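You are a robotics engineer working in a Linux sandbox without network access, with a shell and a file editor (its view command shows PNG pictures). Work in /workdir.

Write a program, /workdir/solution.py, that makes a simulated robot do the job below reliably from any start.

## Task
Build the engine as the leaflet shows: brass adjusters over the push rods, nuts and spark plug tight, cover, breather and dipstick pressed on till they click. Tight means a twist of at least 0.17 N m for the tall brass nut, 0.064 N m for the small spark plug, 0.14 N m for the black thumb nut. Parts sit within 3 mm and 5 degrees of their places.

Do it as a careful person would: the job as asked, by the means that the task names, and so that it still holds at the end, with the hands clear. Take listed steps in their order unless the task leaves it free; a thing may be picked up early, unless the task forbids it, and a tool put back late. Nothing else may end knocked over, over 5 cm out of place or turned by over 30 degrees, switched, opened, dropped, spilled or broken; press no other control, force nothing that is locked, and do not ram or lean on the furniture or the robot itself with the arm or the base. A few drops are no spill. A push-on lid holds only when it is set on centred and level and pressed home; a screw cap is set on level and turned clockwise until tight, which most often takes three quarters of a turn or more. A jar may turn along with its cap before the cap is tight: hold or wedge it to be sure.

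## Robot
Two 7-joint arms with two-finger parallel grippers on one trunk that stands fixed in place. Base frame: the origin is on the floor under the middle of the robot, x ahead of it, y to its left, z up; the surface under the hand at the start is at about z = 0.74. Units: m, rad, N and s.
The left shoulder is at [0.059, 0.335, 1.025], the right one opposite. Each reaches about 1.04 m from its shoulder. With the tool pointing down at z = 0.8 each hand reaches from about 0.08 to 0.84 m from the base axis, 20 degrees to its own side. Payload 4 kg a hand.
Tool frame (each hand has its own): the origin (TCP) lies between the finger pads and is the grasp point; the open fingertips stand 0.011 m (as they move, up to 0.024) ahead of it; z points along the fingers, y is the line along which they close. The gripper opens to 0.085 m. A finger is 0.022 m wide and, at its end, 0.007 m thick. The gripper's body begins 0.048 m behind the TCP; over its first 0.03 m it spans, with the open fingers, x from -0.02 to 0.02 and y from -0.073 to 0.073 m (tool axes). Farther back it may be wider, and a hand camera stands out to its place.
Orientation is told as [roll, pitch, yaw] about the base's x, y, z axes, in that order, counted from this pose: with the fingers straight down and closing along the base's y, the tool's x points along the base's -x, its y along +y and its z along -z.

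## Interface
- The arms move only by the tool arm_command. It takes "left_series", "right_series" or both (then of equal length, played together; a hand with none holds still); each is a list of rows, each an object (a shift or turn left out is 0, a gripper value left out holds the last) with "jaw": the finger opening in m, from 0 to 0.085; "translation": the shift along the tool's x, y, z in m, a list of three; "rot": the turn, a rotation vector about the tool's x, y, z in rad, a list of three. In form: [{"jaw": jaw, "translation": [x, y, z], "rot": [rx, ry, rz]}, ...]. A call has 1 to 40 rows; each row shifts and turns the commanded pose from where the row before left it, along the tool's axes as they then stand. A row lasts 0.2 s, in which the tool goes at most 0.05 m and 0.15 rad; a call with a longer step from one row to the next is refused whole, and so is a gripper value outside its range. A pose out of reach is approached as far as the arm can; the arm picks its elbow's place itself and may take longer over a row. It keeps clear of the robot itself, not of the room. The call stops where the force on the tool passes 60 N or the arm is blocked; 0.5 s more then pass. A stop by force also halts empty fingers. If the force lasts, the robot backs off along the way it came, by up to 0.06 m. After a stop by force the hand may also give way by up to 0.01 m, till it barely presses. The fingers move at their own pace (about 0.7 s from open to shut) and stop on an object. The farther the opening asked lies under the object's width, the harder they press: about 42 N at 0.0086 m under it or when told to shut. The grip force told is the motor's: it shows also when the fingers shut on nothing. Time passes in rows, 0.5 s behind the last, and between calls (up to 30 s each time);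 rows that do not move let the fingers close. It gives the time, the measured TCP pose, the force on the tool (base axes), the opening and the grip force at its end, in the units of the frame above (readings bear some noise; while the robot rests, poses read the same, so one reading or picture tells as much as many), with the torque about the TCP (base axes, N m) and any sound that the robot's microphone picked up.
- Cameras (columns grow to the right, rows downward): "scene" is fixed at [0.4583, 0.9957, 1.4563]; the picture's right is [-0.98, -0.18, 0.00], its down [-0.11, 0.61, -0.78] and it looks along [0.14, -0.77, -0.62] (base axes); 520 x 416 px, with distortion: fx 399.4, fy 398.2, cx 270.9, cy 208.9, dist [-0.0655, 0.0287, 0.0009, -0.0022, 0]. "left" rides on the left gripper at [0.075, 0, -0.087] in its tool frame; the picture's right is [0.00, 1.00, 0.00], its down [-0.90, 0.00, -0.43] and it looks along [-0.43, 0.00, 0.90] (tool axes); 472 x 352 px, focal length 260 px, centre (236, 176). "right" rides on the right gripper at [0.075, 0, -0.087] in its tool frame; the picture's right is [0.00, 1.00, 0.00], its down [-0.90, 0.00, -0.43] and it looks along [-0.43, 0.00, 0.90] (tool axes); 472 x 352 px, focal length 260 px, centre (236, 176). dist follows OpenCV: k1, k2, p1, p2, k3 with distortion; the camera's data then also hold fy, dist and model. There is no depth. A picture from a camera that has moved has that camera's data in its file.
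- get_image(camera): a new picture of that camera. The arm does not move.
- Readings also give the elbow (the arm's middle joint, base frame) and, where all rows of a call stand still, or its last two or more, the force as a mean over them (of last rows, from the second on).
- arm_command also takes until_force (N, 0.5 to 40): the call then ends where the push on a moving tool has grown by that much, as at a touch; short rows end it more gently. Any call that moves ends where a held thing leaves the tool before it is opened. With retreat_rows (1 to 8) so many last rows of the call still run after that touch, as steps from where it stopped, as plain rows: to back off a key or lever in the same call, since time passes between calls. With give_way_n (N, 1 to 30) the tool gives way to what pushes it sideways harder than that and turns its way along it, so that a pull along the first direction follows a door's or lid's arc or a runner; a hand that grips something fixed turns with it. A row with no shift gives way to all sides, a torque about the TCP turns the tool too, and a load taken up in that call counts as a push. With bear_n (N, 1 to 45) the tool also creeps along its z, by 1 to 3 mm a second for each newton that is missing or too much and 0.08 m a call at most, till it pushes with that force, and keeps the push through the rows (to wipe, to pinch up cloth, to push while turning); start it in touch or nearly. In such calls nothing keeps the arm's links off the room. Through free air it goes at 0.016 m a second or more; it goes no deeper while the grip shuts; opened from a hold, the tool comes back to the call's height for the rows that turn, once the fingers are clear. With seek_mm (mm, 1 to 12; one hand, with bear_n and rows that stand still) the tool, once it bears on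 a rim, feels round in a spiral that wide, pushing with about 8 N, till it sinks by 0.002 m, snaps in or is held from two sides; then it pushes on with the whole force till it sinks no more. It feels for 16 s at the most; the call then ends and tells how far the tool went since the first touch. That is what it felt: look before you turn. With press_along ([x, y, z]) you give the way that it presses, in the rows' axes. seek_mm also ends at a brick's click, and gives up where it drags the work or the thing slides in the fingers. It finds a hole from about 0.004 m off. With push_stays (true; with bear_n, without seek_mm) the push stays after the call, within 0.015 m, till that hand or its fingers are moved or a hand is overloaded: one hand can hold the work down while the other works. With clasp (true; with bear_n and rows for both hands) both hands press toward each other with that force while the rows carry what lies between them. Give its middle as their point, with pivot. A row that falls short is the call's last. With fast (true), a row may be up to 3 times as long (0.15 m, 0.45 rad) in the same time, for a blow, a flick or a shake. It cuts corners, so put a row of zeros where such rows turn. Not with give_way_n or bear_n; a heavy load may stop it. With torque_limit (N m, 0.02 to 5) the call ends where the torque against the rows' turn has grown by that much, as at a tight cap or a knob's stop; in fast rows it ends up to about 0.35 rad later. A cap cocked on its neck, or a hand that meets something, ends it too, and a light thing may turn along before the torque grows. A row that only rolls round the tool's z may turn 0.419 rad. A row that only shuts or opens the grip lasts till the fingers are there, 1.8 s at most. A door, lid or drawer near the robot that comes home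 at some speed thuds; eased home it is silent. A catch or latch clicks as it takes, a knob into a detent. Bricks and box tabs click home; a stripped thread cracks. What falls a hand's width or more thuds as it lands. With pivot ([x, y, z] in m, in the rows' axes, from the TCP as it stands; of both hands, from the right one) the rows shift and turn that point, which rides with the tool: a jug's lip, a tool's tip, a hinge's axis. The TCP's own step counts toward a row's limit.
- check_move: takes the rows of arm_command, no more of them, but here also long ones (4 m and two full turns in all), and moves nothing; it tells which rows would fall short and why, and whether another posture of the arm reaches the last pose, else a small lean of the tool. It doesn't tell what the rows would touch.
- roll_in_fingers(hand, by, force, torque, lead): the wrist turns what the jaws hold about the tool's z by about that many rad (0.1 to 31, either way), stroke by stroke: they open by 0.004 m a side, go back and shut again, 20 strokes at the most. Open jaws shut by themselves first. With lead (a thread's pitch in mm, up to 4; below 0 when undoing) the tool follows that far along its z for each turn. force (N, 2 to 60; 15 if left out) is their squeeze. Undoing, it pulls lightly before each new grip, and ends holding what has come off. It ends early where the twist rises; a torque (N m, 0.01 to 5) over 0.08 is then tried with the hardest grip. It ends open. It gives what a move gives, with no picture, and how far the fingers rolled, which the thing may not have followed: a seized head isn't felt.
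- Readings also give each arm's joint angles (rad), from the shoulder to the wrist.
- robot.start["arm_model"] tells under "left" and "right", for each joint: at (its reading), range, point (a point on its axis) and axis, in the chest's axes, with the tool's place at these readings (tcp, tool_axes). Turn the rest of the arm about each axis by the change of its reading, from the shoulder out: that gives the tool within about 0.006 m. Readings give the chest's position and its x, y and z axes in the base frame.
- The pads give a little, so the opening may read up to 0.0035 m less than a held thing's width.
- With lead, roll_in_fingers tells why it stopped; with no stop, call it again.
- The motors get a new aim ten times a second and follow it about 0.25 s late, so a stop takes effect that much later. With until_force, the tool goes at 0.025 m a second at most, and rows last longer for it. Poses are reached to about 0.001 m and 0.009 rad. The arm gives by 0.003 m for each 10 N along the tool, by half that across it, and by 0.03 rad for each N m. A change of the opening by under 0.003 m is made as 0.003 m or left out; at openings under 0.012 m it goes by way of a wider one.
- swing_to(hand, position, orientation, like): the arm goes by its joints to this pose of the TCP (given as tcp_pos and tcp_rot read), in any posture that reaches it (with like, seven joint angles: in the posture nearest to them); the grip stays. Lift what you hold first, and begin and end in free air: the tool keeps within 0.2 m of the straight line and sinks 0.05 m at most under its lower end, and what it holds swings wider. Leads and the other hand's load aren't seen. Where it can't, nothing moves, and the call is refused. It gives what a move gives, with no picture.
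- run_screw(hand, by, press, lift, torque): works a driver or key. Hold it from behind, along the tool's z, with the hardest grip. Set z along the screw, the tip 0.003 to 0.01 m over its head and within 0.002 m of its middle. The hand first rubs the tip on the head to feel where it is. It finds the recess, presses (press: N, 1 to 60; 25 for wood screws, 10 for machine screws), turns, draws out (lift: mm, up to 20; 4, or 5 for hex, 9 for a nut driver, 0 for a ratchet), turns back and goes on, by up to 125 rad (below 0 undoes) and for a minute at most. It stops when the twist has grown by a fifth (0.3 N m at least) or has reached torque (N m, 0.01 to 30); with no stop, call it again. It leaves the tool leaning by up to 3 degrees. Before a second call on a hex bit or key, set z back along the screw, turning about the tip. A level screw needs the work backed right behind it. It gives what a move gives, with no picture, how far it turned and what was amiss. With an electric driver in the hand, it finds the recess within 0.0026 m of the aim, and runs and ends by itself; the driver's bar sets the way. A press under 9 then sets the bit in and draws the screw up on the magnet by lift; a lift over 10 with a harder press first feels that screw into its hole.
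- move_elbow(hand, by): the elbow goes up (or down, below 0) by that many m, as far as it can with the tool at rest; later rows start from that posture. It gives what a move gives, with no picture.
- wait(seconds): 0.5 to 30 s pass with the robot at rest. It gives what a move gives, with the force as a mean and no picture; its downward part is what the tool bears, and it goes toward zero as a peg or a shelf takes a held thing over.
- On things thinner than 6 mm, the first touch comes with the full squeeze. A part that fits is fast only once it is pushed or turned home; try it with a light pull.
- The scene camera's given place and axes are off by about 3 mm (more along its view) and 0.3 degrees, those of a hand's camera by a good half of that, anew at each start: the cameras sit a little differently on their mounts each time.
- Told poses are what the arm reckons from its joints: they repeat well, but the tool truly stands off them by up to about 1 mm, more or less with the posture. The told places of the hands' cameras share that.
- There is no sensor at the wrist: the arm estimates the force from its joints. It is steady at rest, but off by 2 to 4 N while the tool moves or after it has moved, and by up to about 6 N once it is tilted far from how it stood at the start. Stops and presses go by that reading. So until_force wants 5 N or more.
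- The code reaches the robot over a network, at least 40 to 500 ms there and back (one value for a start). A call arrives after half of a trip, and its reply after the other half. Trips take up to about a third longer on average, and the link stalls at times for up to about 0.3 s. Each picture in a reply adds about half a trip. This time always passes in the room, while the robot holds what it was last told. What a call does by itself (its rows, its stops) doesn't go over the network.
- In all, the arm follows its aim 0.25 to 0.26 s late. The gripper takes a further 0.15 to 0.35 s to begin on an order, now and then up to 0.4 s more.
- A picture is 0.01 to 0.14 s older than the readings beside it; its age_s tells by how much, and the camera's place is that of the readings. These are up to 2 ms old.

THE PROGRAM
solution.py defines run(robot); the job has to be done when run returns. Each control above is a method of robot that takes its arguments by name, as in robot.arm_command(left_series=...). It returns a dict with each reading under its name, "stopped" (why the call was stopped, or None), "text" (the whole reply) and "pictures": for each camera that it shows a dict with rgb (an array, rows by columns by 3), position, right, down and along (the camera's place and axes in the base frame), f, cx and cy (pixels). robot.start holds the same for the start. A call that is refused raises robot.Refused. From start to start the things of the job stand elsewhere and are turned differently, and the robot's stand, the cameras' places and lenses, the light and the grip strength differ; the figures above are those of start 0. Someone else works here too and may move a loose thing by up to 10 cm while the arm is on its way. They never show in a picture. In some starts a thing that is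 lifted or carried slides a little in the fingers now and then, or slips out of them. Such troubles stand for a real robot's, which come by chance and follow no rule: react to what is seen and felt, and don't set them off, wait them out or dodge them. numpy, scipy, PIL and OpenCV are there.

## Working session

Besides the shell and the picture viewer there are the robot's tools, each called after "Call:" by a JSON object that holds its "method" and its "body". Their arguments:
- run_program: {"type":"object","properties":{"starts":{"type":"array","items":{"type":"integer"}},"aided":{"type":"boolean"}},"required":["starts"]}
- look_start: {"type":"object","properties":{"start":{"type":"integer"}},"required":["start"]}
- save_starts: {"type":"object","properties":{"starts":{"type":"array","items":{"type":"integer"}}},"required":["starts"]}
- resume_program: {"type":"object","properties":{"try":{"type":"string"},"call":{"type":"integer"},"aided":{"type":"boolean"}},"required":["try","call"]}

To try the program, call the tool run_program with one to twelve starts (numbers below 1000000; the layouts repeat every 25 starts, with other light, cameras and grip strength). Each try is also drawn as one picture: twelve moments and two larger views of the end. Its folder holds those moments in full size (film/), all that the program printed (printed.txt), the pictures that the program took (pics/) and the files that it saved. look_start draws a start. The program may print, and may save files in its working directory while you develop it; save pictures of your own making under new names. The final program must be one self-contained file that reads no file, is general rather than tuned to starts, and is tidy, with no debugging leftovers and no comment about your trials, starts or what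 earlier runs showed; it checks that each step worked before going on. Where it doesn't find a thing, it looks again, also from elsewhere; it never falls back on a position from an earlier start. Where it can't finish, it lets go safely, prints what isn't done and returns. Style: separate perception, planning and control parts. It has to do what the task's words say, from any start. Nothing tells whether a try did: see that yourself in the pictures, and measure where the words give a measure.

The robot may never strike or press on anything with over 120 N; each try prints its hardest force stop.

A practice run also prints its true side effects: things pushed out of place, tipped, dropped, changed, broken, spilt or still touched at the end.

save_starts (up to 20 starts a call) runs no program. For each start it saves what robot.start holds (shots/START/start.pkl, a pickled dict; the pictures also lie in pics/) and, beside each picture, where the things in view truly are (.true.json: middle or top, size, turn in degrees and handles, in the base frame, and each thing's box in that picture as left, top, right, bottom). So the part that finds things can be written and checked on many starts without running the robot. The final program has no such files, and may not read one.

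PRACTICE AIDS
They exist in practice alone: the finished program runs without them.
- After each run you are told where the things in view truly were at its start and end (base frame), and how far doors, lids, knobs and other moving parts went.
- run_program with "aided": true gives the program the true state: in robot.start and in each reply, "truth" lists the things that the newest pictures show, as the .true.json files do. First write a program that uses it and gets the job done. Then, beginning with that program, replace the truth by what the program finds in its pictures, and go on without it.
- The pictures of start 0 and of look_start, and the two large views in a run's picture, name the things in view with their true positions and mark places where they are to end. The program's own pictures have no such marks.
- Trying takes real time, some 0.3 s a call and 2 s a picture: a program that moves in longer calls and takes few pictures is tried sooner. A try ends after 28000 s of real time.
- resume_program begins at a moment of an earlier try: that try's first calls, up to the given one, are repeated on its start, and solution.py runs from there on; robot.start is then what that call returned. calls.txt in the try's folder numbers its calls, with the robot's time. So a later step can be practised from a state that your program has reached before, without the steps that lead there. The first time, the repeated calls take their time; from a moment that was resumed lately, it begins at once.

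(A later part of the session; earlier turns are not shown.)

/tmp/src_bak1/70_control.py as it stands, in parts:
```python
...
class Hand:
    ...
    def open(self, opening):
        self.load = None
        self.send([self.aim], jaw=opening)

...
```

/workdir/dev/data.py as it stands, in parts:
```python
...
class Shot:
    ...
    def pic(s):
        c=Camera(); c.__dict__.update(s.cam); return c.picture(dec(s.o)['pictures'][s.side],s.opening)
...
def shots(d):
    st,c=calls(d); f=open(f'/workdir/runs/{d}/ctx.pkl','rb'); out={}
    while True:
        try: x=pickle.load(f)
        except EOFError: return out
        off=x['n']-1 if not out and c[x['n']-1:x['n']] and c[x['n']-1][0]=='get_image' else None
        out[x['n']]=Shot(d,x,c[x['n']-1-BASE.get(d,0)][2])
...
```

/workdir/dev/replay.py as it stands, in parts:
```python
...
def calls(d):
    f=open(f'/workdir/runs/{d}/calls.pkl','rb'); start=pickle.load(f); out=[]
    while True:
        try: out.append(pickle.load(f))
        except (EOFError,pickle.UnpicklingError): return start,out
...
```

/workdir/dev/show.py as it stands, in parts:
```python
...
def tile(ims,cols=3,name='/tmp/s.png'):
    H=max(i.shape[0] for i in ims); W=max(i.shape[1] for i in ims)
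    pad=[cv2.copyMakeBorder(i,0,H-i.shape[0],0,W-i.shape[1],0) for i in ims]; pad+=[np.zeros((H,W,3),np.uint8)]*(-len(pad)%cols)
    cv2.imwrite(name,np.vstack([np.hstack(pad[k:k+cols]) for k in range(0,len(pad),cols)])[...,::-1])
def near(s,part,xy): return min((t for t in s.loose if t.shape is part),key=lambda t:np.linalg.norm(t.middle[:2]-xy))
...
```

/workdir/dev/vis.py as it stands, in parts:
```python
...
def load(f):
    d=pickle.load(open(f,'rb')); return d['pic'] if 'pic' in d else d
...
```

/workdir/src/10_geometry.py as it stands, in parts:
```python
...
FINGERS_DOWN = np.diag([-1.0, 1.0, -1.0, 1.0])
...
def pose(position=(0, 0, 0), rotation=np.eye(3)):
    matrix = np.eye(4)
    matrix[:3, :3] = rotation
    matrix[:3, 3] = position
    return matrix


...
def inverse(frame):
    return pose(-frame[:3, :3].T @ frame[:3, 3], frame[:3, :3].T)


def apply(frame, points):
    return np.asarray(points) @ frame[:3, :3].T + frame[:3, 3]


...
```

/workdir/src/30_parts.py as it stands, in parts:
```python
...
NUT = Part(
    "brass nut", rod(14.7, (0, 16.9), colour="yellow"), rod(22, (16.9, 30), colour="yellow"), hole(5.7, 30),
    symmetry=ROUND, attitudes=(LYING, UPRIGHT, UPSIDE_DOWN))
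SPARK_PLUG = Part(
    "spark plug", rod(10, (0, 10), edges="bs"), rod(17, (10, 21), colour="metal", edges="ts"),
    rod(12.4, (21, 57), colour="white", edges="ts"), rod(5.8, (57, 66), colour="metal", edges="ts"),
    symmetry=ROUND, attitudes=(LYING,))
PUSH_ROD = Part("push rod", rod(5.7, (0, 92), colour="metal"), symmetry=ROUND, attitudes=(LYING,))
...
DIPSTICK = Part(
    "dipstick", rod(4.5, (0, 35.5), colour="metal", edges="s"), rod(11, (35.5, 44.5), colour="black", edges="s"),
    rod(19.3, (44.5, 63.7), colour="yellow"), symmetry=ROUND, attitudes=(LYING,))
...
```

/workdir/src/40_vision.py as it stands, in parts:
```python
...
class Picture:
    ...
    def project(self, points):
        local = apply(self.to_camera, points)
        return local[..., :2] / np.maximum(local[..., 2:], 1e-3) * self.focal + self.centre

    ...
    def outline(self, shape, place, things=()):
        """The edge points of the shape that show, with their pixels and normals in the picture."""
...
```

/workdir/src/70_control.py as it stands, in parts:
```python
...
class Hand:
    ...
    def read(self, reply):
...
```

```bash
cd /workdir; cut -c1-200 runs/038_start0/log.txt | awk '/===== 15/{p=1} /===== 16/{p=0} p' | grep -v -e 'refine' | awk '/_tap/{n++; if(n>6) next} !/_tap/{n=0} 1'; echo; cut -c1-200 runs/038_start111/log.txt | awk '/===== 16/{p=1} /===== 17/{p=0} p' | grep -v -e 'refine' | awk '/_tap/{n++; if(n>6) next} !/_tap/{n=0} 1'; grep -h -A8 'slipped' runs/038_start111/log.txt runs/038_start0/log.txt | cut -c1-200 | head -60
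```

```text
 427  1006 fit ===== 15 rocker cover
 427  1006  is_in_place -> False
 427  1006   choose -> rocker cover left [831.6 -51.8 783.5]150/30 > [402.7 4.8 783.5]60/30 aside c5.7 w48 p14,14
 430  1010   review -> rocker cover True moved [-1.3  1.1  0. ] 0deg score 0.93 T[-1.   0.6  0.5] tilt 0/0
 430  1010   pick_up rocker cover left [830.3 -50.7 783.5]150/30 > [402.7 4.8 783.5]60/30 aside c5.6 w48 p14,14
 433  1014    review -> rocker cover True moved [ 0.5 -0.7  0. ] 0deg score 0.95 T[-0.5 -0.2  0.5] tilt 0/0
 437  1021    grasp -> w 48.1 off [0.3 0.1 0.2](0.5 0.1 0.2)
 438  1023   set_down [400.0 0.0 740.0](0.0 0.0 60.0)
 444  1037  is_in_place -> False
 444  1037   choose -> rocker cover left [402.1 3.6 789.4]60/15 > [543.9 99.7 964.9]-180/15 final c1.5 w48 p14,14
 447  1040   review -> rocker cover True moved [-0.2  0.6  0. ] 0deg score 0.93 T[-0.2  0.6  0.5] tilt 0/0
 447  1040   pick_up rocker cover left [401.8 4.2 789.4]60/15 > [543.9 99.7 964.9]-180/15 final c1.5 w48 p14,14
 450  1043    review -> rocker cover True moved [0.4 0.3 0. ] 0deg score 0.93 T[0.1 0.9 0.5] tilt 0/0
 454  1050    grasp -> w 48.1 off [0.1 -0.1 -0.5](0.2 0.1 0.0)
 455  1052   insert 
 458  1057    sight_load -> 0.84/1.00 mid [ 1.   0.  -0.4] turn [-0. -0.  0.] T[-0.3  0.3  0.9] tilt 0/0
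 458  1057    drift -> cylinder head [0.1 0.3 0.1] 0.15deg
 458  1057    ease_in mouth [543.1 100.0 970.5]-180/15 bottom 965.0
 462  1066     _feel_for_hole first [ 0.9 -0.6 10. ]
 464  1069      _tap -> [ 0.5 -3.1] z-rim -0.8
 466  1073      _tap -> [0.6 0.3] z-rim -0.4
 468  1076      _tap -> [-0.4  0.1] z-rim 0.3
 470  1080      _tap -> [-0.3 -0.4] z-rim -0.1
 472  1083      _tap -> [-0.1  0.9] z-rim -0.1
 474  1086      _tap -> [-0.4 -0.8] z-rim 0.1
 524  1174      TROUBLE in _feel_for_hole Trouble the rocker cover finds no way in
 524  1174  set_down [399.8 0.6 740.0](0.0 0.0 60.3)
 531  1190  is_in_place -> False
 531  1190   choose -> rocker cover left [399.8 0.6 790.0]60/0 > [548.0 99.7 965.5]0/0 final c1.8 w48 p14,14
 534  1192   review -> rocker cover True moved [-0.8  0.1  0. ] 0deg score 0.93 T[-0.  -0.3  0.5] tilt 0/0
 534  1192   pick_up rocker cover left [399.0 0.7 790.0]60/0 > [548.0 99.7 965.5]0/0 final c1.7 w48 p14,14
 537  1195    review -> rocker cover True moved [0.2 0.5 0. ] 0deg score 0.93 T[0.2 0.2 0.5] tilt 0/0
 541  1203    grasp -> w 48.1 off [0.0 -0.1 -0.5](0.3 0.0 0.3)
 542  1205   insert 
 545  1208    sight_load -> 0.80/0.97 mid [ 0.6 -0.1 -0.5] turn [-0. -0. -0.] T[-0.   0.3  0.8] tilt 1/0
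 545  1208    drift -> cylinder head [-0.6 -0.1  0. ] 0.13deg
 545  1208    ease_in mouth [548.0 99.7 971.1]0/0 bottom 965.6
 549  1216     _feel_for_hole first [-0.1 -0.2  9.9]
 551  1220      _tap -> [0.6 3.2] z-rim 0.3
 553  1223      _tap -> [1.  0.1] z-rim -0.5
 555  1227      _tap -> [-0.3  0.2] z-rim -0.1
 557  1230      _tap -> [0.3 0.3] z-rim -0.2
 559  1233      _tap -> [-0.7 -0.2] z-rim 0.1
 561  1237      _tap -> [ 0.4 -0.3] z-rim -0.2
 609  1321     _feel_for_hole first [   0.6   -0.1 1973.9]
 611  1325      _tap -> [0.5 3. ] z-rim -0.1
 613  1328      _tap -> [-0.4  0.2] z-rim -4.8
 614  1330     _feel_for_hole first [   0.3    0.2 1968.6]
 616  1333      _tap -> [-0.3  2.8] z-rim 1.2
 618  1337      _tap -> [-0.1  0.1] z-rim -4.1
 618  1337     TROUBLE in ease_in Trouble the rocker cover does not go down
 618  1337  set_down [399.0 0.7 740.0](0.0 0.0 60.2)
 625  1352  is_in_place -> False
 625  1352   choose -> rocker cover left [396.9 -2.9 789.4]60/-15 > [552.2 99.7 964.9]-180/-15 final c2.6 w48 p14,14
 628  1354   review -> rocker cover True moved [ 0.8 -0.   0. ] 0deg score 0.92 T[-0.2  0.7  0.5] tilt 0/0
 628  1354   pick_up rocker cover left [397.7 -2.9 789.4]60/-15 > [552.2 99.7 964.9]-180/-15 final c2.6 w48 p14,14
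 631  1358    review -> rocker cover True moved [ 0.1 -0.   0. ] 0deg score 0.93 T[-0.2  0.6  0.5] tilt 0/0
 635  1366    grasp -> w 48.1 off [-0.1 0.2 -0.0](0.1 -0.0 -0.1)
 636  1367      ! arm_command ['stopped in row 6 (left hand): the held thing left the tool; the commanded pose is now the measured one']
 636  1367    TROUBLE in pick_up Trouble the rocker cover slipped out
 636  1367  is_in_place -> False
 641  1381   take_stock [399.6   0.5 740. ] ['rocker cover']
 641  1381    review -> dipstick True moved [-0.1 -0.7  0. ] 3deg score 0.66 
 641  1381    search -> rocker cover [399.3 -5.1 740.0] tilt 0 T[ 0.3 -0.1  0.5] tilt 0/0
 641  1381   choose -> rocker cover left [397.0 -8.5 789.4]56/-15 > [552.2 99.7 964.9]-180/-15 final c2.6 w48 p14,14
 646  1404   review -> rocker cover True moved [-0.3 -0.   0. ] 0deg score 0.93 T[-0.  -0.1  0.5] tilt 0/0
 646  1404   pick_up rocker cover left [396.7 -8.5 789.4]56/-15 > [552.2 99.7 964.9]-180/-15 final c2.6 w48 p14,14
 649  1407    review -> rocker cover True moved [ 0.3 -0.   0. ] 0deg score 0.94 T[ 0.2 -0.1  0.5] tilt 0/0
 653  1415    grasp -> w 48.1 off [-0.3 -0.2 -0.1](0.0 -0.0 0.1)
 654  1417   insert 
 657  1422    sight_load -> 0.82/1.00 mid [ 0.4  0.  -0.7] turn [ 0.  -0.1  0. ] T[0.6 0.6 1.4] tilt 0/0
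 657  1422    drift -> cylinder head [-0.1  0.6  0.1] 0.06deg
 657  1422    ease_in mouth [551.2 100.3 970.2]-180/-15 bottom 964.7
 660  1430    ease_in -> at [-0.3 -0. ] rel bottom -0.7
 663  1433   drift -> cylinder head [0.2 0.4 0.1] 0.08deg
 663  1433   sight_at -> rocker cover 0.92 (0.86/1.00) off [-0.6 0.1 1.9](0.2 0.0 0.2) T[ 0.4 -0.3  0.4] tilt 0/0
 663  1433  is_in_place -> True
 663  1433   press_on 
 663  1433    come_over left[548.0 99.7 984.2]-150/0
 666  1437     drift -> cylinder head [0.4 0.3 0.1] -0.00deg
 672  1451      ! arm_command ['heard: snap']

 535  1186 fit ===== 16 dipstick
 535  1186  is_in_place -> False
 535  1186   choose -> dipstick right [621.0 -188.8 766.8]142/-30 > [542.2 75.2 857.4]-75/60 final c4.2 w19 p14,14
 540  1196   review -> dipstick True moved [ 0.4 -0.3  0. ] 1deg score 0.68 
 540  1196   pick_up dipstick right [621.6 -188.8 766.8]143/-30 > [542.2 75.2 857.4]-75/60 final c4.3 w19 p14,14
 541  1199       ! move_elbow ['by 0.06']
 544  1202    review -> dipstick True moved [-0.   0.2  0. ] 0deg score 0.75 
 548  1210    grasp -> w 19.2 off [1.3 0.8 -0.2](0.2 -0.2 0.2)
 549  1212   insert 
 552  1218    sight_load -> 0.59/1.00 mid [1.7 0.3 2.6] turn [-0.1  8.9 -0. ] 
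 554  1219    sight_load -> 0.59/1.00 mid [-0. -0.  0.] turn [0. 0. 0.] 
 554  1219    drift -> crankcase [ 0.  -0.2 -0.1] 0.00deg
 554  1219    ease_in mouth [541.3 77.8 867.7]-75/51 bottom 861.0
 558  1226     _feel_for_hole first [ 0.  -0.4 34.2]
 560  1229      _tap -> [2.6 1. ] z-rim 0.1
 562  1232      _tap -> [-0.1  0.3] z-rim -0.4
 564  1236      _tap -> [ 0.5 -0.6] z-rim -0.3
 566  1239      _tap -> [-0.1  1.3] z-rim -0.5
 568  1242      _tap -> [-0.3  0.4] z-rim -0.3
 570  1246      _tap -> [-1.5 -1.6] z-rim -5.4
 572  1253     _feel_for_hole first [   0.3   -0.2 1869.8]
 574  1256      _tap -> [3.1 0.1] z-rim 0.3
 576  1259      _tap -> [-0.4 -0.4] z-rim -1.6
 578  1262      _tap -> [-0.4  0.7] z-rim 0.6
 580  1265      _tap -> [1.2 0.8] z-rim 0.0
 582  1268      _tap -> [ 0.1 -1.2] z-rim -3.0
 584  1272      _tap -> [ 0.3 -0.5] z-rim -2.7
 591  1283     _feel_for_hole first [  -0.2   -0.1 1867. ]
 593  1286      _tap -> [3.5 0.7] z-rim 0.0
 595  1289      _tap -> [-0.6  0. ] z-rim -0.1
 597  1292      _tap -> [0.7 0. ] z-rim 0.0
 599  1296      _tap -> [-0.1  0.2] z-rim 0.1
 601  1299      _tap -> [0.7 0. ] z-rim -0.3
 603  1302      _tap -> [-0.4 -0.9] z-rim 0.1
 653  1382      TROUBLE in _feel_for_hole Trouble the dipstick finds no way in
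 653  1382  set_down [569.8 -149.7 749.6](105.9 -35.6 105.9)
 660  1399  is_in_place -> False
 660  1399   choose -> dipstick right [621.6 -188.8 766.8]143/-30 > [549.9 79.7 857.4]-45/60 final c5.3 w19 p14,14
 663  1402   review -> dipstick True moved [-9.2  5.   0. ] 2deg score 0.65 
 663  1402   pick_up dipstick right [609.2 -180.1 768.7]145/-15 > [547.3 75.2 852.6]-60/75 final c5.4 w19 p14,14
 666  1406    review -> dipstick True moved [1.1 1.2 0. ] 4deg score 0.70 
 670  1413    grasp -> w 18.9 off [-0.1 0.1 0.1](0.2 -0.1 -0.0)
 671  1415   insert 
 674  1421    sight_load -> 0.64/0.98 mid [ 1.8 -0.   4.4] turn [0.5 9.  0.1] 
 676  1422    sight_load -> 0.57/0.98 mid [0. 0. 0.] turn [-0. -0. -0.] 
 676  1422    drift -> crankcase [-0. -0.  0.] 0.02deg
 676  1422    ease_in mouth [547.1 75.0 862.1]-61/66 bottom 855.4
 680  1428     _feel_for_hole first [ 0.  -0.1 34.2]
 682  1432      _tap -> [2.6 1.3] z-rim -0.2
 684  1435      _tap -> [0.1 0.5] z-rim 0.0
 686  1438      _tap -> [-1.   0.2] z-rim -0.2
 688  1442      _tap -> [ 0.6 -0.8] z-rim 0.0
 690  1445      _tap -> [-0.6  0.3] z-rim -0.1
 692  1448      _tap -> [-0.5 -1.8] z-rim 0.0
 701  1468    ease_in -> at [-0.3  1.4] rel bottom -0.5
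 704  1471   drift -> crankcase [-0.3  0.1  0. ] -0.04deg
 704  1471   sight_at -> dipstick 0.88 (0.77/1.00) off [0.3 0.3 0.6](0.2 0.2 -0.0) 
 704  1471  is_in_place -> True
 704  1471   press_on 
 704  1471    come_over left[537.8 91.9 879.9]135/0
 705  1473        ! move_elbow ['by 0.05']
 710  1486     drift -> crankcase [ 0.2 -0.6  0.1] -0.03deg
 715  1498      ! arm_command ['heard: snap']
 123   238     TROUBLE in _fly Trouble the barrel slipped out
 123   238  is_in_place -> False
 128   250   take_stock [424.9 321.4 740. ] ['barrel']
 128   250    search -> barrel [435.3 400.4 740.0] tilt 0 T[0.3 0.7 0. ] tilt 0/0
 128   250   choose -> barrel left [461.7 397.8 802.0]-96/0 > [543.8 199.9 883.5]90/0 final c0.6 w15 p6,6
 133   266   review -> barrel True moved [ 0.1 -0.1  0. ] 0deg score 0.88 T[0.4 0.6 0. ] tilt 0/0
 133   266   pick_up barrel left [461.8 397.6 802.0]-96/0 > [543.8 199.9 883.5]90/0 final c0.6 w15 p6,6
 134   268       ! move_elbow ['by 0.03']
 137   270    review -> barrel True moved [ 0.2 -0.1  0. ] 0deg score 0.88 T[0.6 0.5 0. ] tilt 0/0
--
 252   486    TROUBLE in pick_up Trouble the brass nut slipped out
 252   486  is_in_place -> False
 257   499   take_stock [707.  193.7 740. ] ['brass nut']
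 257   499    search -> brass nut [706.7 199.5 750.9] tilt 90 T[0.3 0.5 0.9] tilt 76/90
 257   499   choose -> brass nut right [708.2 163.5 763.6]-88/60 > [600.1 146.9 947.0]90/-30 final c3.9 w22 p14,14
 262   515   review -> brass nut True moved [0.2 2.1 0. ] 1deg score 0.58 T[0.5 2.6 0.9] tilt 76/90
 262   515   pick_up brass nut right [708.7 165.6 763.6]-87/60 > [587.4 159.6 947.0]0/-30 final c3.9 w22 p14,14
 265   518    review -> brass nut True moved [-0.4 -0.1  0. ] 1deg score 0.57 T[0.1 2.4 0.9] tilt 76/90
 265   518    refine -> brass nut by [0.1 0.  0. ] T[0.1 2.4 0.9] tilt 76/90
--
 281   558     TROUBLE in _fly Trouble the brass nut slipped out
 281   558  is_in_place -> False
 285   563   take_stock [319.7 -99.8 740. ] ['brass nut']
 285   563    search -> brass nut [334.6 -191.7 750.9] tilt 90 T[ 0.  -1.1 -0.1] tilt 90/90
 285   563   choose -> brass nut left [318.4 -215.0 767.1]55/-15 > [544.2 155.3 939.3]75/75 final c5.9 w22 p14,14
 288   570   review -> brass nut True moved [0.5 1.5 0. ] 0deg score 0.75 T[ 0.6  0.5 -0.1] tilt 90/90
 288   570   pick_up brass nut left [319.0 -213.4 767.1]55/-15 > [544.2 155.3 939.3]75/75 final c5.5 w22 p14,14
 291   574    review -> brass nut True moved [0.  0.1 0. ] 0deg score 0.80 T[ 0.6  0.6 -0.1] tilt 90/90
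 291   574    refine -> brass nut by [-0.  -0.1  0. ] T[ 0.6  0.5 -0.1] tilt 90/90
--
 636  1367    TROUBLE in pick_up Trouble the rocker cover slipped out
 636  1367  is_in_place -> False
 641  1381   take_stock [399.6   0.5 740. ] ['rocker cover']
 641  1381    review -> dipstick True moved [-0.1 -0.7  0. ] 3deg score 0.66 
 641  1381    search -> rocker cover [399.3 -5.1 740.0] tilt 0 T[ 0.3 -0.1  0.5] tilt 0/0
 641  1381   choose -> rocker cover left [397.0 -8.5 789.4]56/-15 > [552.2 99.7 964.9]-180/-15 final c2.6 w48 p14,14
 646  1404   review -> rocker cover True moved [-0.3 -0.   0. ] 0deg score 0.93 T[-0.  -0.1  0.5] tilt 0/0
 646  1404   pick_up rocker cover left [396.7 -8.5 789.4]56/-15 > [552.2 99.7 964.9]-180/-15 final c2.6 w48 p14,14
 649  1407    review -> rocker cover True moved [ 0.3 -0.   0. ] 0deg score 0.94 T[ 0.2 -0.1  0.5] tilt 0/0
```

```bash
cd /workdir; cat > /tmp/c.py <<'EOF'
exec(open('/workdir/dev/show.py').read())
ims=[]
for d in ['038_start0','038_start111','037_start107']:
    st,c=calls(d); last=None
    for i,(n,k,o) in enumerate(c):
        for t in o.get('truth') or []:
            if 'rocker assembly' in t['name'] and t['centre'][2]>.85:
                cur=(np.round(np.array(t['centre'])*1e3,1).tolist(),round(t['yaw'],1),round(t['tilt'],1))
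                if cur!=last: print(d,i+1,n,cur); last=cur
S=shots('038_start0')
for n,s in S.items():
    if 400<n<460 and s.stack[0] in('is_in_place','come_over','check_load') or n in(545,): ims.append(s.pic.rgb.astype(np.uint8)); print(n,s.stack[0])
tile(ims,3)
EOF
python3 /tmp/c.py;  cut -c1-200 runs/038_start0/log.txt | awk '/===== 13/{p=1} /===== 15/{p=0} p' | grep -v refine
```

```text
038_start0 385 arm_command ([549.0, 99.0, 978.0], -90.0, 1)
038_start0 387 arm_command ([548.0, 100.0, 977.0], -90.0, 1)
038_start0 388 arm_command ([549.0, 100.0, 966.0], -90.0, 0)
038_start0 389 arm_command ([548.0, 100.0, 963.0], -90.0, 0)
038_start0 390 arm_command ([548.0, 100.0, 923.0], -90.0, 0)
038_start0 391 arm_command ([548.0, 101.0, 921.0], -90.0, 0)
038_start0 423 roll_in_fingers ([547.0, 101.0, 921.0], -91.0, 0)
038_start0 424 roll_in_fingers ([548.0, 101.0, 921.0], -91.0, 0)
038_start0 425 roll_in_fingers ([547.0, 100.0, 921.0], -89.0, 0)
038_start111 444 arm_command ([547.0, 201.0, 976.0], -90.0, 0)
038_start111 446 arm_command ([546.0, 201.0, 976.0], -90.0, 1)
038_start111 447 arm_command ([547.0, 201.0, 966.0], -90.0, 1)
038_start111 448 arm_command ([547.0, 200.0, 921.0], -90.0, 1)
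038_start111 450 arm_command ([547.0, 200.0, 921.0], -90.0, 0)
038_start111 469 arm_command ([546.0, 201.0, 921.0], -90.0, 0)
038_start111 479 roll_in_fingers ([546.0, 200.0, 921.0], -90.0, 0)
038_start111 480 roll_in_fingers ([546.0, 199.0, 921.0], -90.0, 0)
038_start111 481 roll_in_fingers ([547.0, 200.0, 921.0], -89.0, 0)
037_start107 493 arm_command ([547.0, 100.0, 976.0], -90.0, 0)
037_start107 495 arm_command ([548.0, 100.0, 976.0], -90.0, 0)
037_start107 496 arm_command ([548.0, 100.0, 966.0], -90.0, 0)
037_start107 497 arm_command ([548.0, 100.0, 921.0], -90.0, 0)
037_start107 528 roll_in_fingers ([548.0, 100.0, 921.0], -91.0, 0)
037_start107 529 roll_in_fingers ([547.0, 101.0, 921.0], -91.0, 0)
037_start107 530 roll_in_fingers ([547.0, 99.0, 921.0], -88.0, 0)
037_start107 531 roll_in_fingers ([547.0, 100.0, 921.0], -89.0, 0)
407 check_load
415 is_in_place
420 come_over
458 check_load
545 check_load
 372   720 fit ===== 13 rocker
 372   720  is_in_place -> False
 372   720   choose -> rocker right [576.0 -329.0 784.6]-144/15 > [550.3 99.7 953.6]-180/15 final c4.6 w28 p14,5
 375   726   review -> rocker True moved [-0.2 -0.3  0. ] 0deg score 0.79 T[-0.4  0.   0.2] tilt 0/0
 375   726   pick_up rocker right [575.8 -329.3 784.6]-143/15 > [550.3 99.7 953.6]-180/15 final c4.5 w28 p14,5
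 378   729    review -> rocker True moved [ 0.1 -0.3  0. ] 0deg score 0.81 T[-0.3 -0.3  0.2] tilt 0/0
 382   737    grasp -> w 28.5 off [0.5 -0.1 0.6](0.0 -0.1 -0.2)
 383   739   insert 
 386   743    sight_load -> 0.59/0.97 mid [-0.1  0.  -0.2] turn [ 0.  0. -0.] T[0.4 0.5 0.6] tilt 1/0
 386   743    drift -> cylinder head [0.1 0.4 0.1] -0.01deg
 386   743    ease_in mouth [551.3 100.2 992.0]-180/15 bottom 951.3
 390   756    ease_in -> at [0.7 0. ] rel bottom 0.2
 393   759   drift -> cylinder head [0.7 0.5 0.2] -0.02deg
 393   759   sight_at -> rocker 0.71 (0.51/1.00) off [-0.1 0.3 -0.2](-0.0 -0.1 -0.0) T[-0.6 -1.  -0.1] tilt 0/0
 393   759  is_in_place -> True
 393   759 fit ===== 14 thumb nut
 393   759  is_in_place -> False
 393   759   choose -> thumb nut right [709.9 2.4 766.2]180/15 > [543.7 99.7 969.2]-180/15 final c0.3 w22 p14,14
 396   764   review -> thumb nut True moved [-0.2  0.1  0. ] 0deg score 0.85 T[-1.   0.5  0. ] tilt 0/0
 396   764   pick_up thumb nut right [709.7 2.5 766.2]180/15 > [543.7 99.7 969.2]-180/15 final c0.3 w22 p14,14
 399   766    review -> thumb nut True moved [ 0.4 -0.1  0. ] 0deg score 0.86 T[-0.6  0.4  0. ] tilt 0/0
 403   775    grasp -> w 21.5 off [-0.1 -1.6 0.2](-0.0 0.2 -0.3)
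 404   777   insert 
 407   780    sight_load -> 0.55/1.00 mid [-0.2 -0.   0.3] turn [-0.  0. -0.] T[0.2 0.4 0.1] tilt 0/0
 407   780    drift -> cylinder head [1.2 0.4 0.2] -0.03deg
 407   780    ease_in mouth [544.9 100.1 974.6]-180/15 bottom 969.6
 412   788    ease_in -> at [-0.8  0.1] rel bottom -0.5
 415   792   drift -> cylinder head [1.1 0.9 0.1] -0.00deg
 415   792   sight_at -> thumb nut 0.56 (0.32/1.00) off [-1.1 -0.3 4.5](-0.1 0.0 -0.0) T[-1.1 -0.5 -1.5] tilt 0/0
 415   792  is_in_place -> True
 415   792   screw_on 
 415   792    come_over left[548.0 99.7 969.8]150/0
 420   805     drift -> cylinder head [0.5 0.6 0.2] 0.01deg
 423   870       ! roll_in_fingers ['fingers rolled: 14.992', 'strokes: 6']
 424   941       ! roll_in_fingers ['fingers rolled: 14.992', 'strokes: 6']
 425   993       ! roll_in_fingers ['fingers rolled: 7.871', 'strokes: 6', 'stopped: the twist at the wrist rose to the torque asked for']
 426  1005       ! roll_in_fingers ['fingers rolled: 0.035', 'strokes: 2', 'stopped: the twist at the wrist rose to the torque asked for']
 426  1005    screw -> (37.89, True) [546.4 101.6 964.5]
```

View /tmp/s.png

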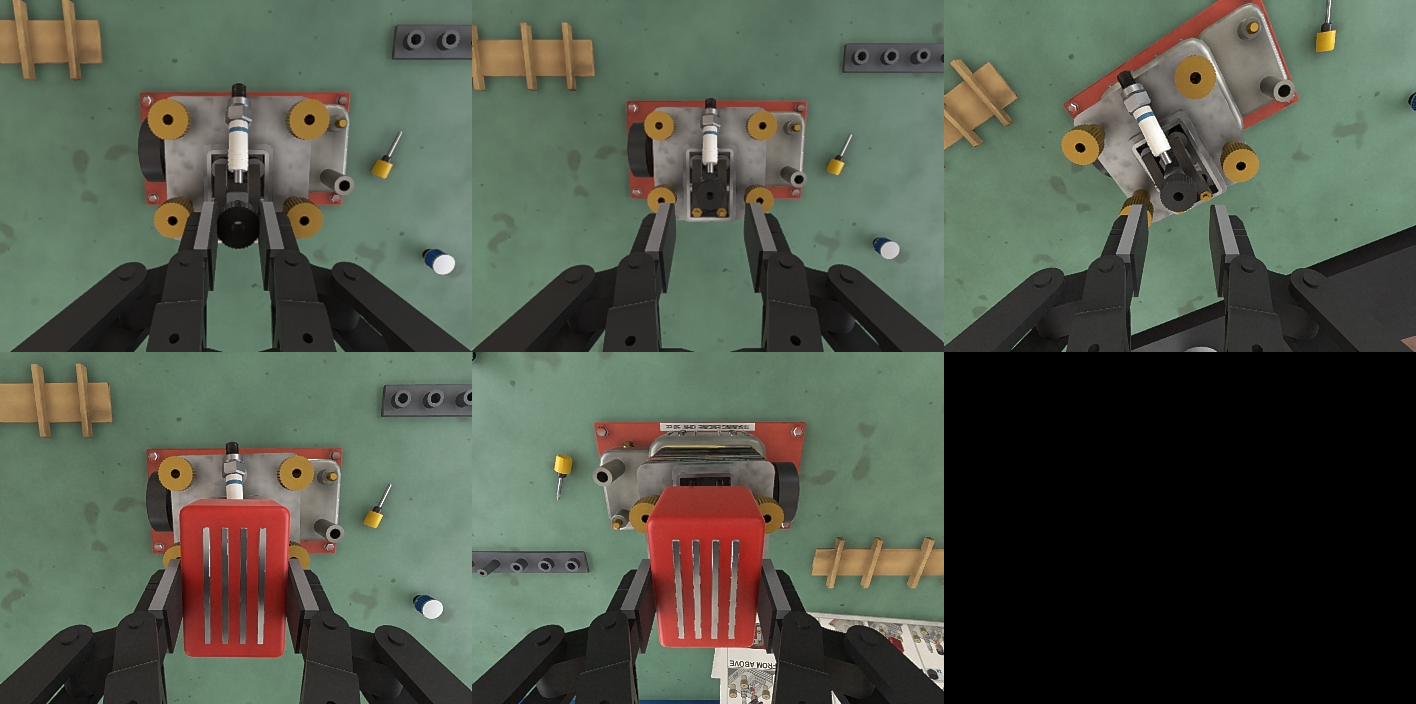

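```bash
cd /workdir; cut -c1-200 runs/038_start0/log.txt | awk '/===== 10/{p=1} /===== 13/{p=0} p' | grep -v refine; cat > /tmp/c.py <<'EOF'
exec(open('/workdir/dev/show.py').read())
d='038_start0'
st,c=calls(d); last=None
for i,(n,k,o) in enumerate(c):
    for t in o.get('truth') or []:
        if 'plug' in t['name']:
            cur=(np.round(np.array(t['centre'])*1e3,1).tolist(),round(t['yaw'],1),round(t['tilt'],1))
            if cur!=last: print(d,i+1,n,cur); last=cur
EOF
python3 /tmp/c.py
```

```text
 305   597 fit ===== 10 spark plug
 305   597  is_in_place -> False
 305   597   choose -> spark plug right [696.1 -196.2 811.4]150/15 > [596.2 97.6 963.4]-150/15 final c0.4 w12 p14,14
 306   600      ! move_elbow ['by 0.08']
 311   611   review -> spark plug True moved [ 0.1 -0.8  0. ] 0deg score 0.74 T[ 0.  -0.2  0. ] tilt 0/0
 311   611   pick_up spark plug right [696.2 -197.0 811.4]150/15 > [595.8 98.6 963.4]-165/15 final c0.3 w12 p14,14
 314   614    review -> spark plug True moved [-0.1  0.   0. ] 0deg score 0.76 T[-0.1 -0.2  0. ] tilt 0/0
 318   622    grasp -> w 11.8 off [0.1 0.2 0.3](-0.1 0.2 0.2)
 319   624   insert 
 322   628    sight_load -> 0.37/0.64 mid [-2.2 -0.1  6.9] turn [0.4 0.  0. ] T[-0.5  0.4 -7.6] tilt 0/1
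 324   630    sight_load -> 0.40/0.55 mid [-0.3  0.  -0.1] turn [ 0. -0.  0.] T[-0.4 -0.6 -8. ] tilt 0/0
 324   630    drift -> cylinder head [0.  0.3 0.1] 0.12deg
 324   630    ease_in mouth [596.5 99.3 976.4]-165/15 bottom 970.4
 327   635    ease_in -> at [0.2 0.2] rel bottom -1.5
 330   638   drift -> cylinder head [-0.3  0.6  0.1] 0.06deg
 330   638   sight_at -> spark plug 0.41 (0.19/0.87) off [0.2 -0.2 4.9](-0.4 -0.2 -0.0) T[ 9.2 -0.2 11.9] tilt 68/0
 330   638  is_in_place -> True
 330   638 fit ===== 11 push rod
 330   638  is_in_place -> False
 330   638   choose -> push rod right [691.8 -239.0 843.7]165/30 > [518.6 110.2 954.7]-180/30 final c1.6 w6 p14,9
 333   644   review -> push rod True moved [-0.2 -0.1  0. ] 0deg score 0.75 T[-0.2 -0.3  0. ] tilt 0/0
 333   644   review -> push rod True moved [0. 0. 0.] 0deg score 0.71 T[-0.2 -0.3  0. ] tilt 0/0
 333   644   pick_up push rod right [691.6 -239.1 843.7]165/30 > [518.6 110.2 954.7]-180/30 final c1.6 w6 p14,9
 336   647    review -> push rod True moved [0.1 0.5 0. ] 0deg score 0.59 T[-0.1  0.2  0. ] tilt 0/0
 340   655    grasp -> w 5.6 off [-0.6 0.2 0.1](-0.1 0.0 0.0)
 341   657   insert 
 344   661    sight_load -> 0.25/1.00 mid [-0.1 -0.2 -0. ] turn [ 0. -0.  0.] T[-0.7 -0.1 -0.1] tilt 0/0
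 344   661    drift -> cylinder head [-0.7  0.4  0.1] 0.07deg
 344   661    ease_in mouth [517.4 110.5 1003.4]-180/30 bottom 947.8
 348   675    ease_in -> at [ 1.2 -0.4] rel bottom -1.2
 351   678   drift -> cylinder head [-0.4  0.3  0.1] 0.06deg
 351   678   sight_at -> push rod 0.68 (0.46/1.00) off [0.8 -0.2 0.1](0.0 0.2 0.0) T[ 0.9 -1.   0.1] tilt 1/0
 351   678  is_in_place -> True
 351   678 fit ===== 12 push rod
 351   678  is_in_place -> False
 351   678   choose -> push rod right [699.9 -283.1 845.9]-180/0 > [527.0 89.2 956.9]-105/0 final c1.5 w6 p14,9
 354   684   review -> push rod True moved [-0.  -0.1  0. ] 0deg score 0.76 T[-0.1 -0.1  0. ] tilt 0/0
 354   684   pick_up push rod right [699.9 -283.1 845.9]-180/0 > [527.0 89.2 956.9]-105/0 final c1.4 w6 p14,9
 357   687    review -> push rod True moved [-0.1  0.1  0. ] 0deg score 0.79 T[-0.3 -0.   0. ] tilt 0/0
 361   695    grasp -> w 5.9 off [-0.8 0.4 0.0](-0.0 0.1 0.3)
 362   697   insert 
 365   702    sight_load -> 0.59/0.76 mid [-0.2  0.  -0.1] turn [ 0. -0.  0.] T[ 0.  -0.6 -0.3] tilt 0/0
 365   702    drift -> cylinder head [-0.3  0.5 -0.1] 0.00deg
 365   702    ease_in mouth [526.5 89.2 1005.7]-105/0 bottom 945.3
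 369   717    ease_in -> at [-0.4  0. ] rel bottom 0.7
 372   720   drift -> cylinder head [-0.5  0.5 -0.1] -0.02deg
 372   720   sight_at -> push rod 0.55 (0.30/1.00) off [0.5 0.1 -0.4](-0.1 0.0 0.0) T[ 1.5 -0.6 -0.4] tilt 0/0
 372   720  is_in_place -> True
038_start0 1 swing_to ([700.0, -199.0, 780.0], -90.0, 0)
038_start0 319 arm_command ([699.0, -199.0, 850.0], -90.0, 0)
038_start0 321 arm_command ([600.0, 100.0, 951.0], -45.0, 0)
038_start0 323 arm_command ([600.0, 100.0, 958.0], -45.0, 0)
038_start0 325 arm_command ([601.0, 101.0, 958.0], -44.0, 0)
038_start0 326 arm_command ([601.0, 100.0, 947.0], -45.0, 0)
038_start0 327 arm_command ([601.0, 101.0, 938.0], -45.0, 0)
038_start0 328 arm_command ([591.0, 100.0, 920.0], -85.0, 68)
038_start0 390 arm_command ([592.0, 100.0, 920.0], -85.0, 68)
038_start0 423 roll_in_fingers ([591.0, 100.0, 920.0], -86.0, 68)
038_start0 424 roll_in_fingers ([592.0, 100.0, 920.0], -85.0, 68)
038_start0 425 roll_in_fingers ([592.0, 101.0, 920.0], -82.0, 68)
038_start0 426 roll_in_fingers ([592.0, 101.0, 920.0], -81.0, 68)
038_start0 461 arm_command ([592.0, 101.0, 920.0], -82.0, 68)
038_start0 462 arm_command ([592.0, 101.0, 920.0], -81.0, 68)
038_start0 464 arm_command ([592.0, 101.0, 920.0], -82.0, 69)
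038_start0 465 arm_command ([592.0, 101.0, 920.0], -81.0, 68)
038_start0 466 arm_command ([592.0, 101.0, 920.0], -82.0, 69)
038_start0 467 arm_command ([592.0, 101.0, 920.0], -81.0, 68)
038_start0 468 arm_command ([592.0, 101.0, 920.0], -82.0, 68)
038_start0 469 arm_command ([592.0, 101.0, 920.0], -81.0, 68)
038_start0 470 arm_command ([592.0, 101.0, 920.0], -82.0, 68)
038_start0 471 arm_command ([592.0, 101.0, 920.0], -81.0, 68)
038_start0 472 arm_command ([593.0, 101.0, 920.0], -82.0, 69)
038_start0 473 arm_command ([592.0, 101.0, 920.0], -82.0, 68)
038_start0 474 arm_command ([593.0, 101.0, 920.0], -82.0, 69)
038_start0 475 arm_command ([592.0, 101.0, 920.0], -81.0, 68)
038_start0 476 arm_command ([593.0, 101.0, 920.0], -81.0, 69)
038_start0 484 arm_command ([593.0, 101.0, 920.0], -82.0, 69)
038_start0 485 arm_command ([593.0, 101.0, 920.0], -81.0, 69)
038_start0 488 arm_command ([593.0, 101.0, 920.0], -82.0, 69)
038_start0 489 arm_command ([593.0, 101.0, 920.0], -81.0, 69)
038_start0 492 arm_command ([593.0, 101.0, 920.0], -82.0, 69)
038_start0 493 arm_command ([593.0, 101.0, 920.0], -81.0, 69)
038_start0 506 arm_command ([593.0, 101.0, 920.0], -82.0, 69)
038_start0 507 arm_command ([593.0, 101.0, 920.0], -81.0, 69)
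038_start0 514 arm_command ([593.0, 101.0, 920.0], -82.0, 69)
038_start0 515 arm_command ([593.0, 101.0, 920.0], -81.0, 69)
038_start0 547 arm_command ([593.0, 102.0, 920.0], -81.0, 69)
038_start0 548 arm_command ([593.0, 101.0, 920.0], -82.0, 69)
038_start0 549 arm_command ([593.0, 101.0, 920.0], -81.0, 69)
038_start0 551 arm_command ([593.0, 102.0, 920.0], -81.0, 69)
038_start0 553 arm_command ([594.0, 102.0, 920.0], -81.0, 69)
038_start0 555 arm_command ([594.0, 101.0, 920.0], -81.0, 69)
038_start0 558 arm_command ([594.0, 102.0, 920.0], -81.0, 69)
038_start0 559 arm_command ([594.0, 101.0, 920.0], -82.0, 69)
038_start0 560 arm_command ([594.0, 101.0, 920.0], -81.0, 69)
038_start0 565 arm_command ([594.0, 101.0, 920.0], -82.0, 69)
038_start0 566 arm_command ([594.0, 101.0, 920.0], -81.0, 69)
038_start0 569 arm_command ([594.0, 101.0, 920.0], -82.0, 70)
038_start0 570 arm_command ([594.0, 101.0, 920.0], -81.0, 69)
038_start0 571 arm_command ([594.0, 101.0, 920.0], -81.0, 70)
038_start0 572 arm_command ([594.0, 101.0, 920.0], -81.0, 69)
038_start0 573 arm_command ([595.0, 101.0, 920.0], -81.0, 70)
038_start0 574 arm_command ([594.0, 101.0, 920.0], -81.0, 69)
038_start0 575 arm_command ([595.0, 101.0, 920.0], -81.0, 70)
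038_start0 581 arm_command ([595.0, 101.0, 920.0], -82.0, 70)
038_start0 582 arm_command ([595.0, 101.0, 920.0], -81.0, 70)
038_start0 583 arm_command ([595.0, 101.0, 920.0], -82.0, 70)
038_start0 584 arm_command ([595.0, 102.0, 920.0], -81.0, 70)
038_start0 585 arm_command ([595.0, 101.0, 920.0], -82.0, 70)
038_start0 586 arm_command ([595.0, 102.0, 920.0], -82.0, 70)
038_start0 587 arm_command ([596.0, 101.0, 920.0], -82.0, 70)
038_start0 588 arm_command ([596.0, 102.0, 920.0], -82.0, 70)
038_start0 589 arm_command ([596.0, 101.0, 920.0], -82.0, 70)
038_start0 590 arm_command ([596.0, 102.0, 920.0], -82.0, 70)
038_start0 591 arm_command ([596.0, 101.0, 920.0], -82.0, 71)
038_start0 593 arm_command ([596.0, 102.0, 919.0], -82.0, 71)
038_start0 594 arm_command ([596.0, 102.0, 920.0], -82.0, 71)
038_start0 595 arm_command ([598.0, 102.0, 919.0], -82.0, 72)
038_start0 597 arm_command ([599.0, 102.0, 919.0], -82.0, 72)
038_start0 599 arm_command ([600.0, 102.0, 918.0], -82.0, 72)
038_start0 600 arm_command ([600.0, 101.0, 918.0], -82.0, 72)
038_start0 601 arm_command ([601.0, 101.0, 918.0], -82.0, 73)
038_start0 602 arm_command ([602.0, 101.0, 918.0], -84.0, 72)
038_start0 603 arm_command ([603.0, 100.0, 918.0], -85.0, 72)
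038_start0 605 arm_command ([604.0, 100.0, 917.0], -85.0, 72)
038_start0 606 arm_command ([604.0, 100.0, 917.0], -86.0, 72)
038_start0 607 arm_command ([607.0, 99.0, 915.0], -86.0, 77)
038_start0 608 arm_command ([609.0, 99.0, 915.0], -86.0, 77)
038_start0 609 arm_command ([609.0, 99.0, 915.0], -87.0, 77)
038_start0 611 arm_command ([610.0, 99.0, 915.0], -87.0, 77)
038_start0 613 arm_command ([615.0, 98.0, 911.0], -88.0, 81)
038_start0 614 arm_command ([616.0, 98.0, 911.0], -86.0, 82)
038_start0 615 arm_command ([616.0, 98.0, 911.0], -86.0, 81)
038_start0 616 arm_command ([996.0, 79.0, 748.0], -9.0, 93)
```

```bash
cd /workdir; cat > dev/t_slide.py <<'EOF'
exec(open('/workdir/dev/show.py').read())
def tool(o,side): return pose(o[side+'_tcp_pos'],Rotation.from_euler('xyz',o[side+'_tcp_rot']).as_matrix())@FINGERS_DOWN
for d in sys.argv[1:]:
    st,c=calls(d); cur=None
    for i,(n,k,o) in enumerate(c):
        if n!='arm_command' or 'truth' not in o: continue
        side='left' if 'left_series' in k else 'right'; T=tool(o,side)
        held=o[side+'_grasp_force']>10 and o[side+'_grip_width']>.003
        if held:
            ts=[t for t in o['truth'] if any(kk in t['name'] for kk in SH)]
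            if cur is None:
                t=min(ts,key=lambda t:np.linalg.norm(t['centre']-T[:3,3]),default=None)
                if t is None or np.linalg.norm(t['centre']-T[:3,3])>.07: continue
                cur=[t['name'],apply(inverse(T),t['centre']),i+1,t['tilt']]; last=cur[1]
            t=min([t for t in ts if t['name']==cur[0]],key=lambda t:np.linalg.norm(t['centre']-apply(T,last)),default=None)
            if t:
                p=apply(inverse(T),t['centre'])
                if np.linalg.norm(p-last)>.0022: print(d,i+1,cur[0],'since',cur[2],'moved',(p-last)*1e3,'total',(p-cur[1])*1e3,'tilt',cur[3],t['tilt'],'down',-T[2,:3],'force' if 'until_force' in k else ''); last=p
        else:
            if cur and 'left the tool' in str(o.get('stopped')): print(d,i+1,cur[0],'since',cur[2],'FELL')
            cur=None
EOF
python3 dev/t_slide.py 035_start0 037_start0 038_start0 037_start111 038_start111 038_start101 038_start106| cut -c1-200
cat > /tmp/c.py <<'EOF'
exec(open('/workdir/dev/show.py').read())
S=shots('038_start111'); ims=[]
for n in (540,544,552,554,674,676):
    s=S[n]; im=cv2.resize(s.pic.rgb.astype(np.uint8),None,fx=2.5,fy=2.5,interpolation=cv2.INTER_CUBIC)
    if s.load: P=s.pic.gripper.pose@s.load.pose
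    else: P=near(s,DIPSTICK,s.pic.gripper.pose[:2,3]).pose
    _,px,_=s.pic.outline(DIPSTICK,P)
    for u,v in (px+.5)*2.5-.5: cv2.circle(im,(round(u),round(v)),1,(255,0,0),-1)
    u,v=(s.pic.project(apply(P,DIPSTICK.middle))*2.5).astype(int); ims.append(cv2.getRectSubPix(im,(400,400),(int(u),int(v))))
    print(n,[ (t['centre'],t['tilt']) for t in s.truth if 'dipstick' in t['name']])
tile(ims,3)
EOF
python3 /tmp/c.py
```

```text
035_start0 105 cylinder barrel since 101 moved [0.1 0.4 4.1] total [0.1 0.4 4.1] tilt 0 0 down [ 0. -0.  1.] 
035_start0 172 tall brass nut since 168 FELL
035_start0 211 tall brass nut since 207 FELL
035_start0 467 push rod since 413 moved [ 2.2 -0.8  0.2] total [ 2.2 -0.8  0.2] tilt 0 23 down [-0.8 -0.   0.6] force
037_start0 117 yellow base gasket since 109 moved [ 0.3  0.7 -7. ] total [ 0.3  0.7 -7. ] tilt 0 8 down [0. 0. 1.] force
037_start0 135 cylinder barrel since 132 FELL
037_start0 278 tall brass nut since 275 FELL
038_start0 109 yellow base gasket since 106 moved [0.  0.3 3.9] total [0.  0.3 3.9] tilt 0 2 down [-0. -0.  1.] 
038_start0 132 cylinder barrel since 129 moved [-0.5 -0.3  6.8] total [-0.5 -0.3  6.8] tilt 0 1 down [ 0. -0.  1.] 
038_start0 198 tall brass nut since 195 moved [ 2.3 -0.2 -0.1] total [ 2.3 -0.2 -0.1] tilt 90 4 down [-0.9 -0.   0.5] 
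038_start0 281 tall brass nut since 278 FELL
038_start0 440 red rocker cover since 437 moved [-1.2  0.3  2.6] total [-1.2  0.3  2.6] tilt 0 2 down [-0.5  0.   0.9] 
038_start0 636 red rocker cover since 635 FELL
037_start111 172 finned cylinder head since 166 moved [-1.9 -1.3  0.8] total [-1.9 -1.3  0.8] tilt 0 0 down [0. 0. 1.] force
037_start111 190 tall brass nut since 187 moved [ 1.4 -2.3 -2.6] total [ 1.4 -2.3 -2.6] tilt 90 0 down [-0.7  0.   0.7] 
038_start111 123 cylinder barrel since 120 FELL
038_start111 190 finned cylinder head since 184 moved [-1.7 -1.6 -0.1] total [-1.7 -1.6 -0.1] tilt 0 0 down [ 0. -0.  1.] force
038_start111 208 tall brass nut since 205 moved [ 0.9 -1.5 -2.8] total [ 0.9 -1.5 -2.8] tilt 90 1 down [-0.7  0.   0.7] 
038_start111 252 tall brass nut since 251 FELL
038_start106 459 push rod since 419 moved [-1.1  1.3 -1.7] total [-1.1  1.3 -1.7] tilt 0 3 down [-0.5  0.   0.9] 
540 []
544 []
552 []
554 []
674 []
676 []
```

View /tmp/s.png

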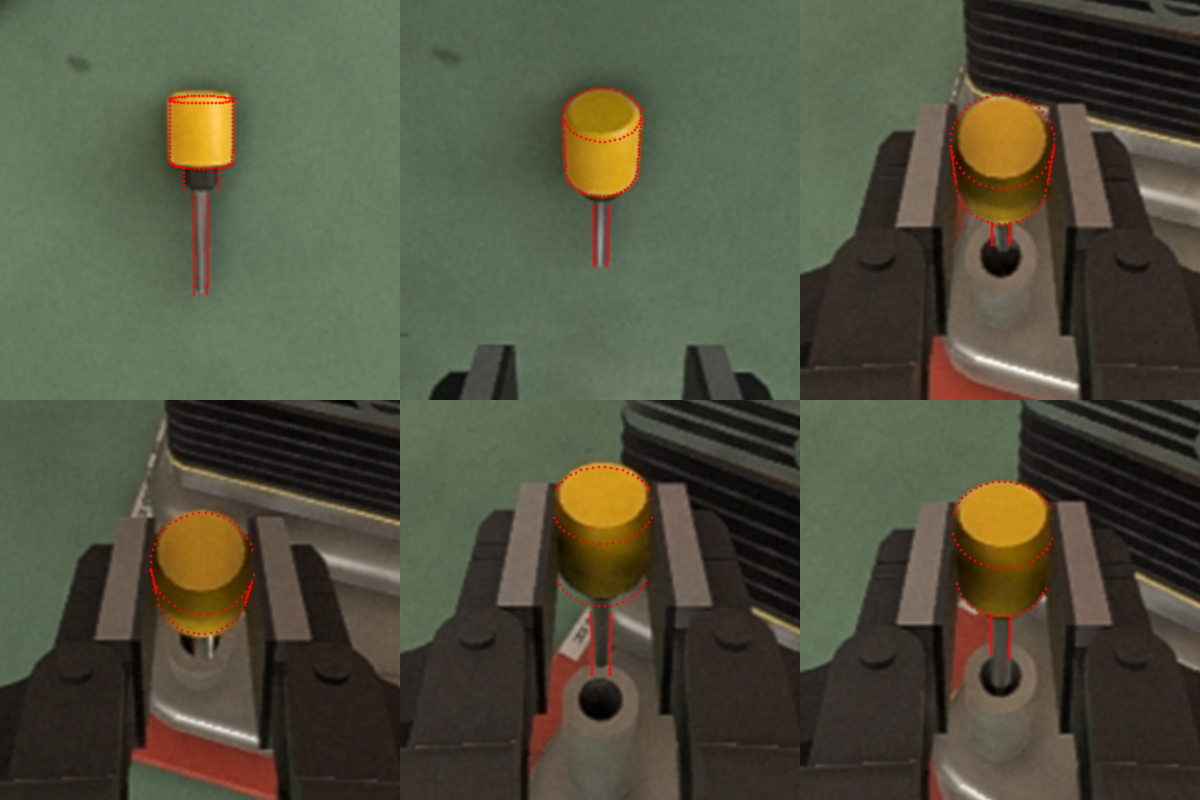

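```bash
cd /workdir; cat >> dev/show.py <<'EOF'
def zoom(s,part,P,z=3,n=400,dots=True,at=None):
    im=cv2.resize((255*(s.pic.rgb/255)**.8).astype(np.uint8),None,fx=z,fy=z,interpolation=cv2.INTER_CUBIC)
    _,px,_=s.pic.outline(part,P)
    for u,v in (px+.5)*z-.5 if dots else (): cv2.circle(im,(round(u),round(v)),1,(255,0,0),-1)
    u,v=(s.pic.project(apply(P,part.middle if at is None else at))*z).astype(int); return cv2.getRectSubPix(im,(n,n),(int(u),int(v)))
def held(s): return s.pic.gripper.pose@s.load.pose
EOF
cat > /tmp/c.py <<'EOF'
exec(open('/workdir/dev/show.py').read())
ims=[]
S=shots('038_start0'); s=S[322]; ims+=[zoom(s,SPARK_PLUG,held(s),2.5,350,d) for d in (0,1)]
s=S[311]; ims+=[zoom(s,SPARK_PLUG,near(s,SPARK_PLUG,[.7,-.2]).pose,4,350,d) for d in (0,1)]
s=S[365]; ims+=[zoom(s,PUSH_ROD,held(s),2.2,350,d) for d in (0,1)]
S=shots('038_start106'); s=S[540]; ims+=[zoom(s,PUSH_ROD,near(s,PUSH_ROD,[.7,-.3]).pose,2,350,0)]
s=S[548]; ims+=[zoom(s,PUSH_ROD,held(s),2,350,0)]
S=shots('038_start111')
for n in (262,265): s=S[n]; ims+=[zoom(s,NUT,near(s,NUT,[.707,.2]).pose,4,350,1)]
for n in [n for n,s in S.items() if 265<n<280 and s.load][:2]: s=S[n]; ims+=[zoom(s,NUT,held(s),3,350,1)]
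tile(ims,4)
EOF
python3 /tmp/c.py; awk '$1>=265 && $1<282' runs/038_start111/log.txt | cut -c1-180
```

```text
 265   518    review -> brass nut True moved [-0.4 -0.1  0. ] 1deg score 0.57 T[0.1 2.4 0.9] tilt 76/90
 265   518    refine -> brass nut by [0.1 0.  0. ] T[0.1 2.4 0.9] tilt 76/90
 269   525    grasp -> w 22.0 off [0.1 0.2 0.1](0.0 0.1 0.2)
 270   527   insert 
 273   532    sight_load -> 0.64/1.00 mid [-3.3 -0.1  1.3] turn [ -0.  -12.9   0. ] T[ 2.5 -0.3 -1.8] tilt 14/13
 275   533    sight_load -> 0.63/0.99 mid [ 0.1 -0.  -0.1] turn [ 0. -0. -0.] T[ 2.8 -0.7 -1.2] tilt 1/0
 275   533    drift -> crankcase [-0.1 -0.1 -0. ] 0.04deg
 275   533    ease_in mouth [588.8 159.7 955.4]0/-17 bottom 949.4
 278   538    ease_in -> at [2.2 0.5] rel bottom -1.9
 281   542   drift -> crankcase [-0.5  0.4  0.1] 0.07deg
 281   542   sight_at -> brass nut 0.84 (0.71/0.99) off [-0.0 -0.2 5.9](0.1 -0.3 -0.0) T[ 0.  -0.6 -0.1] tilt 0/0
 281   542  is_in_place -> True
 281   542 fit ===== 9 brass nut
 281   542  is_in_place -> False
 281   542   choose -> brass nut right [471.9 131.9 768.3]16/-31 > [434.2 -11.2 768.3]-46/-31 aside c1.8 w36 p14,14
```

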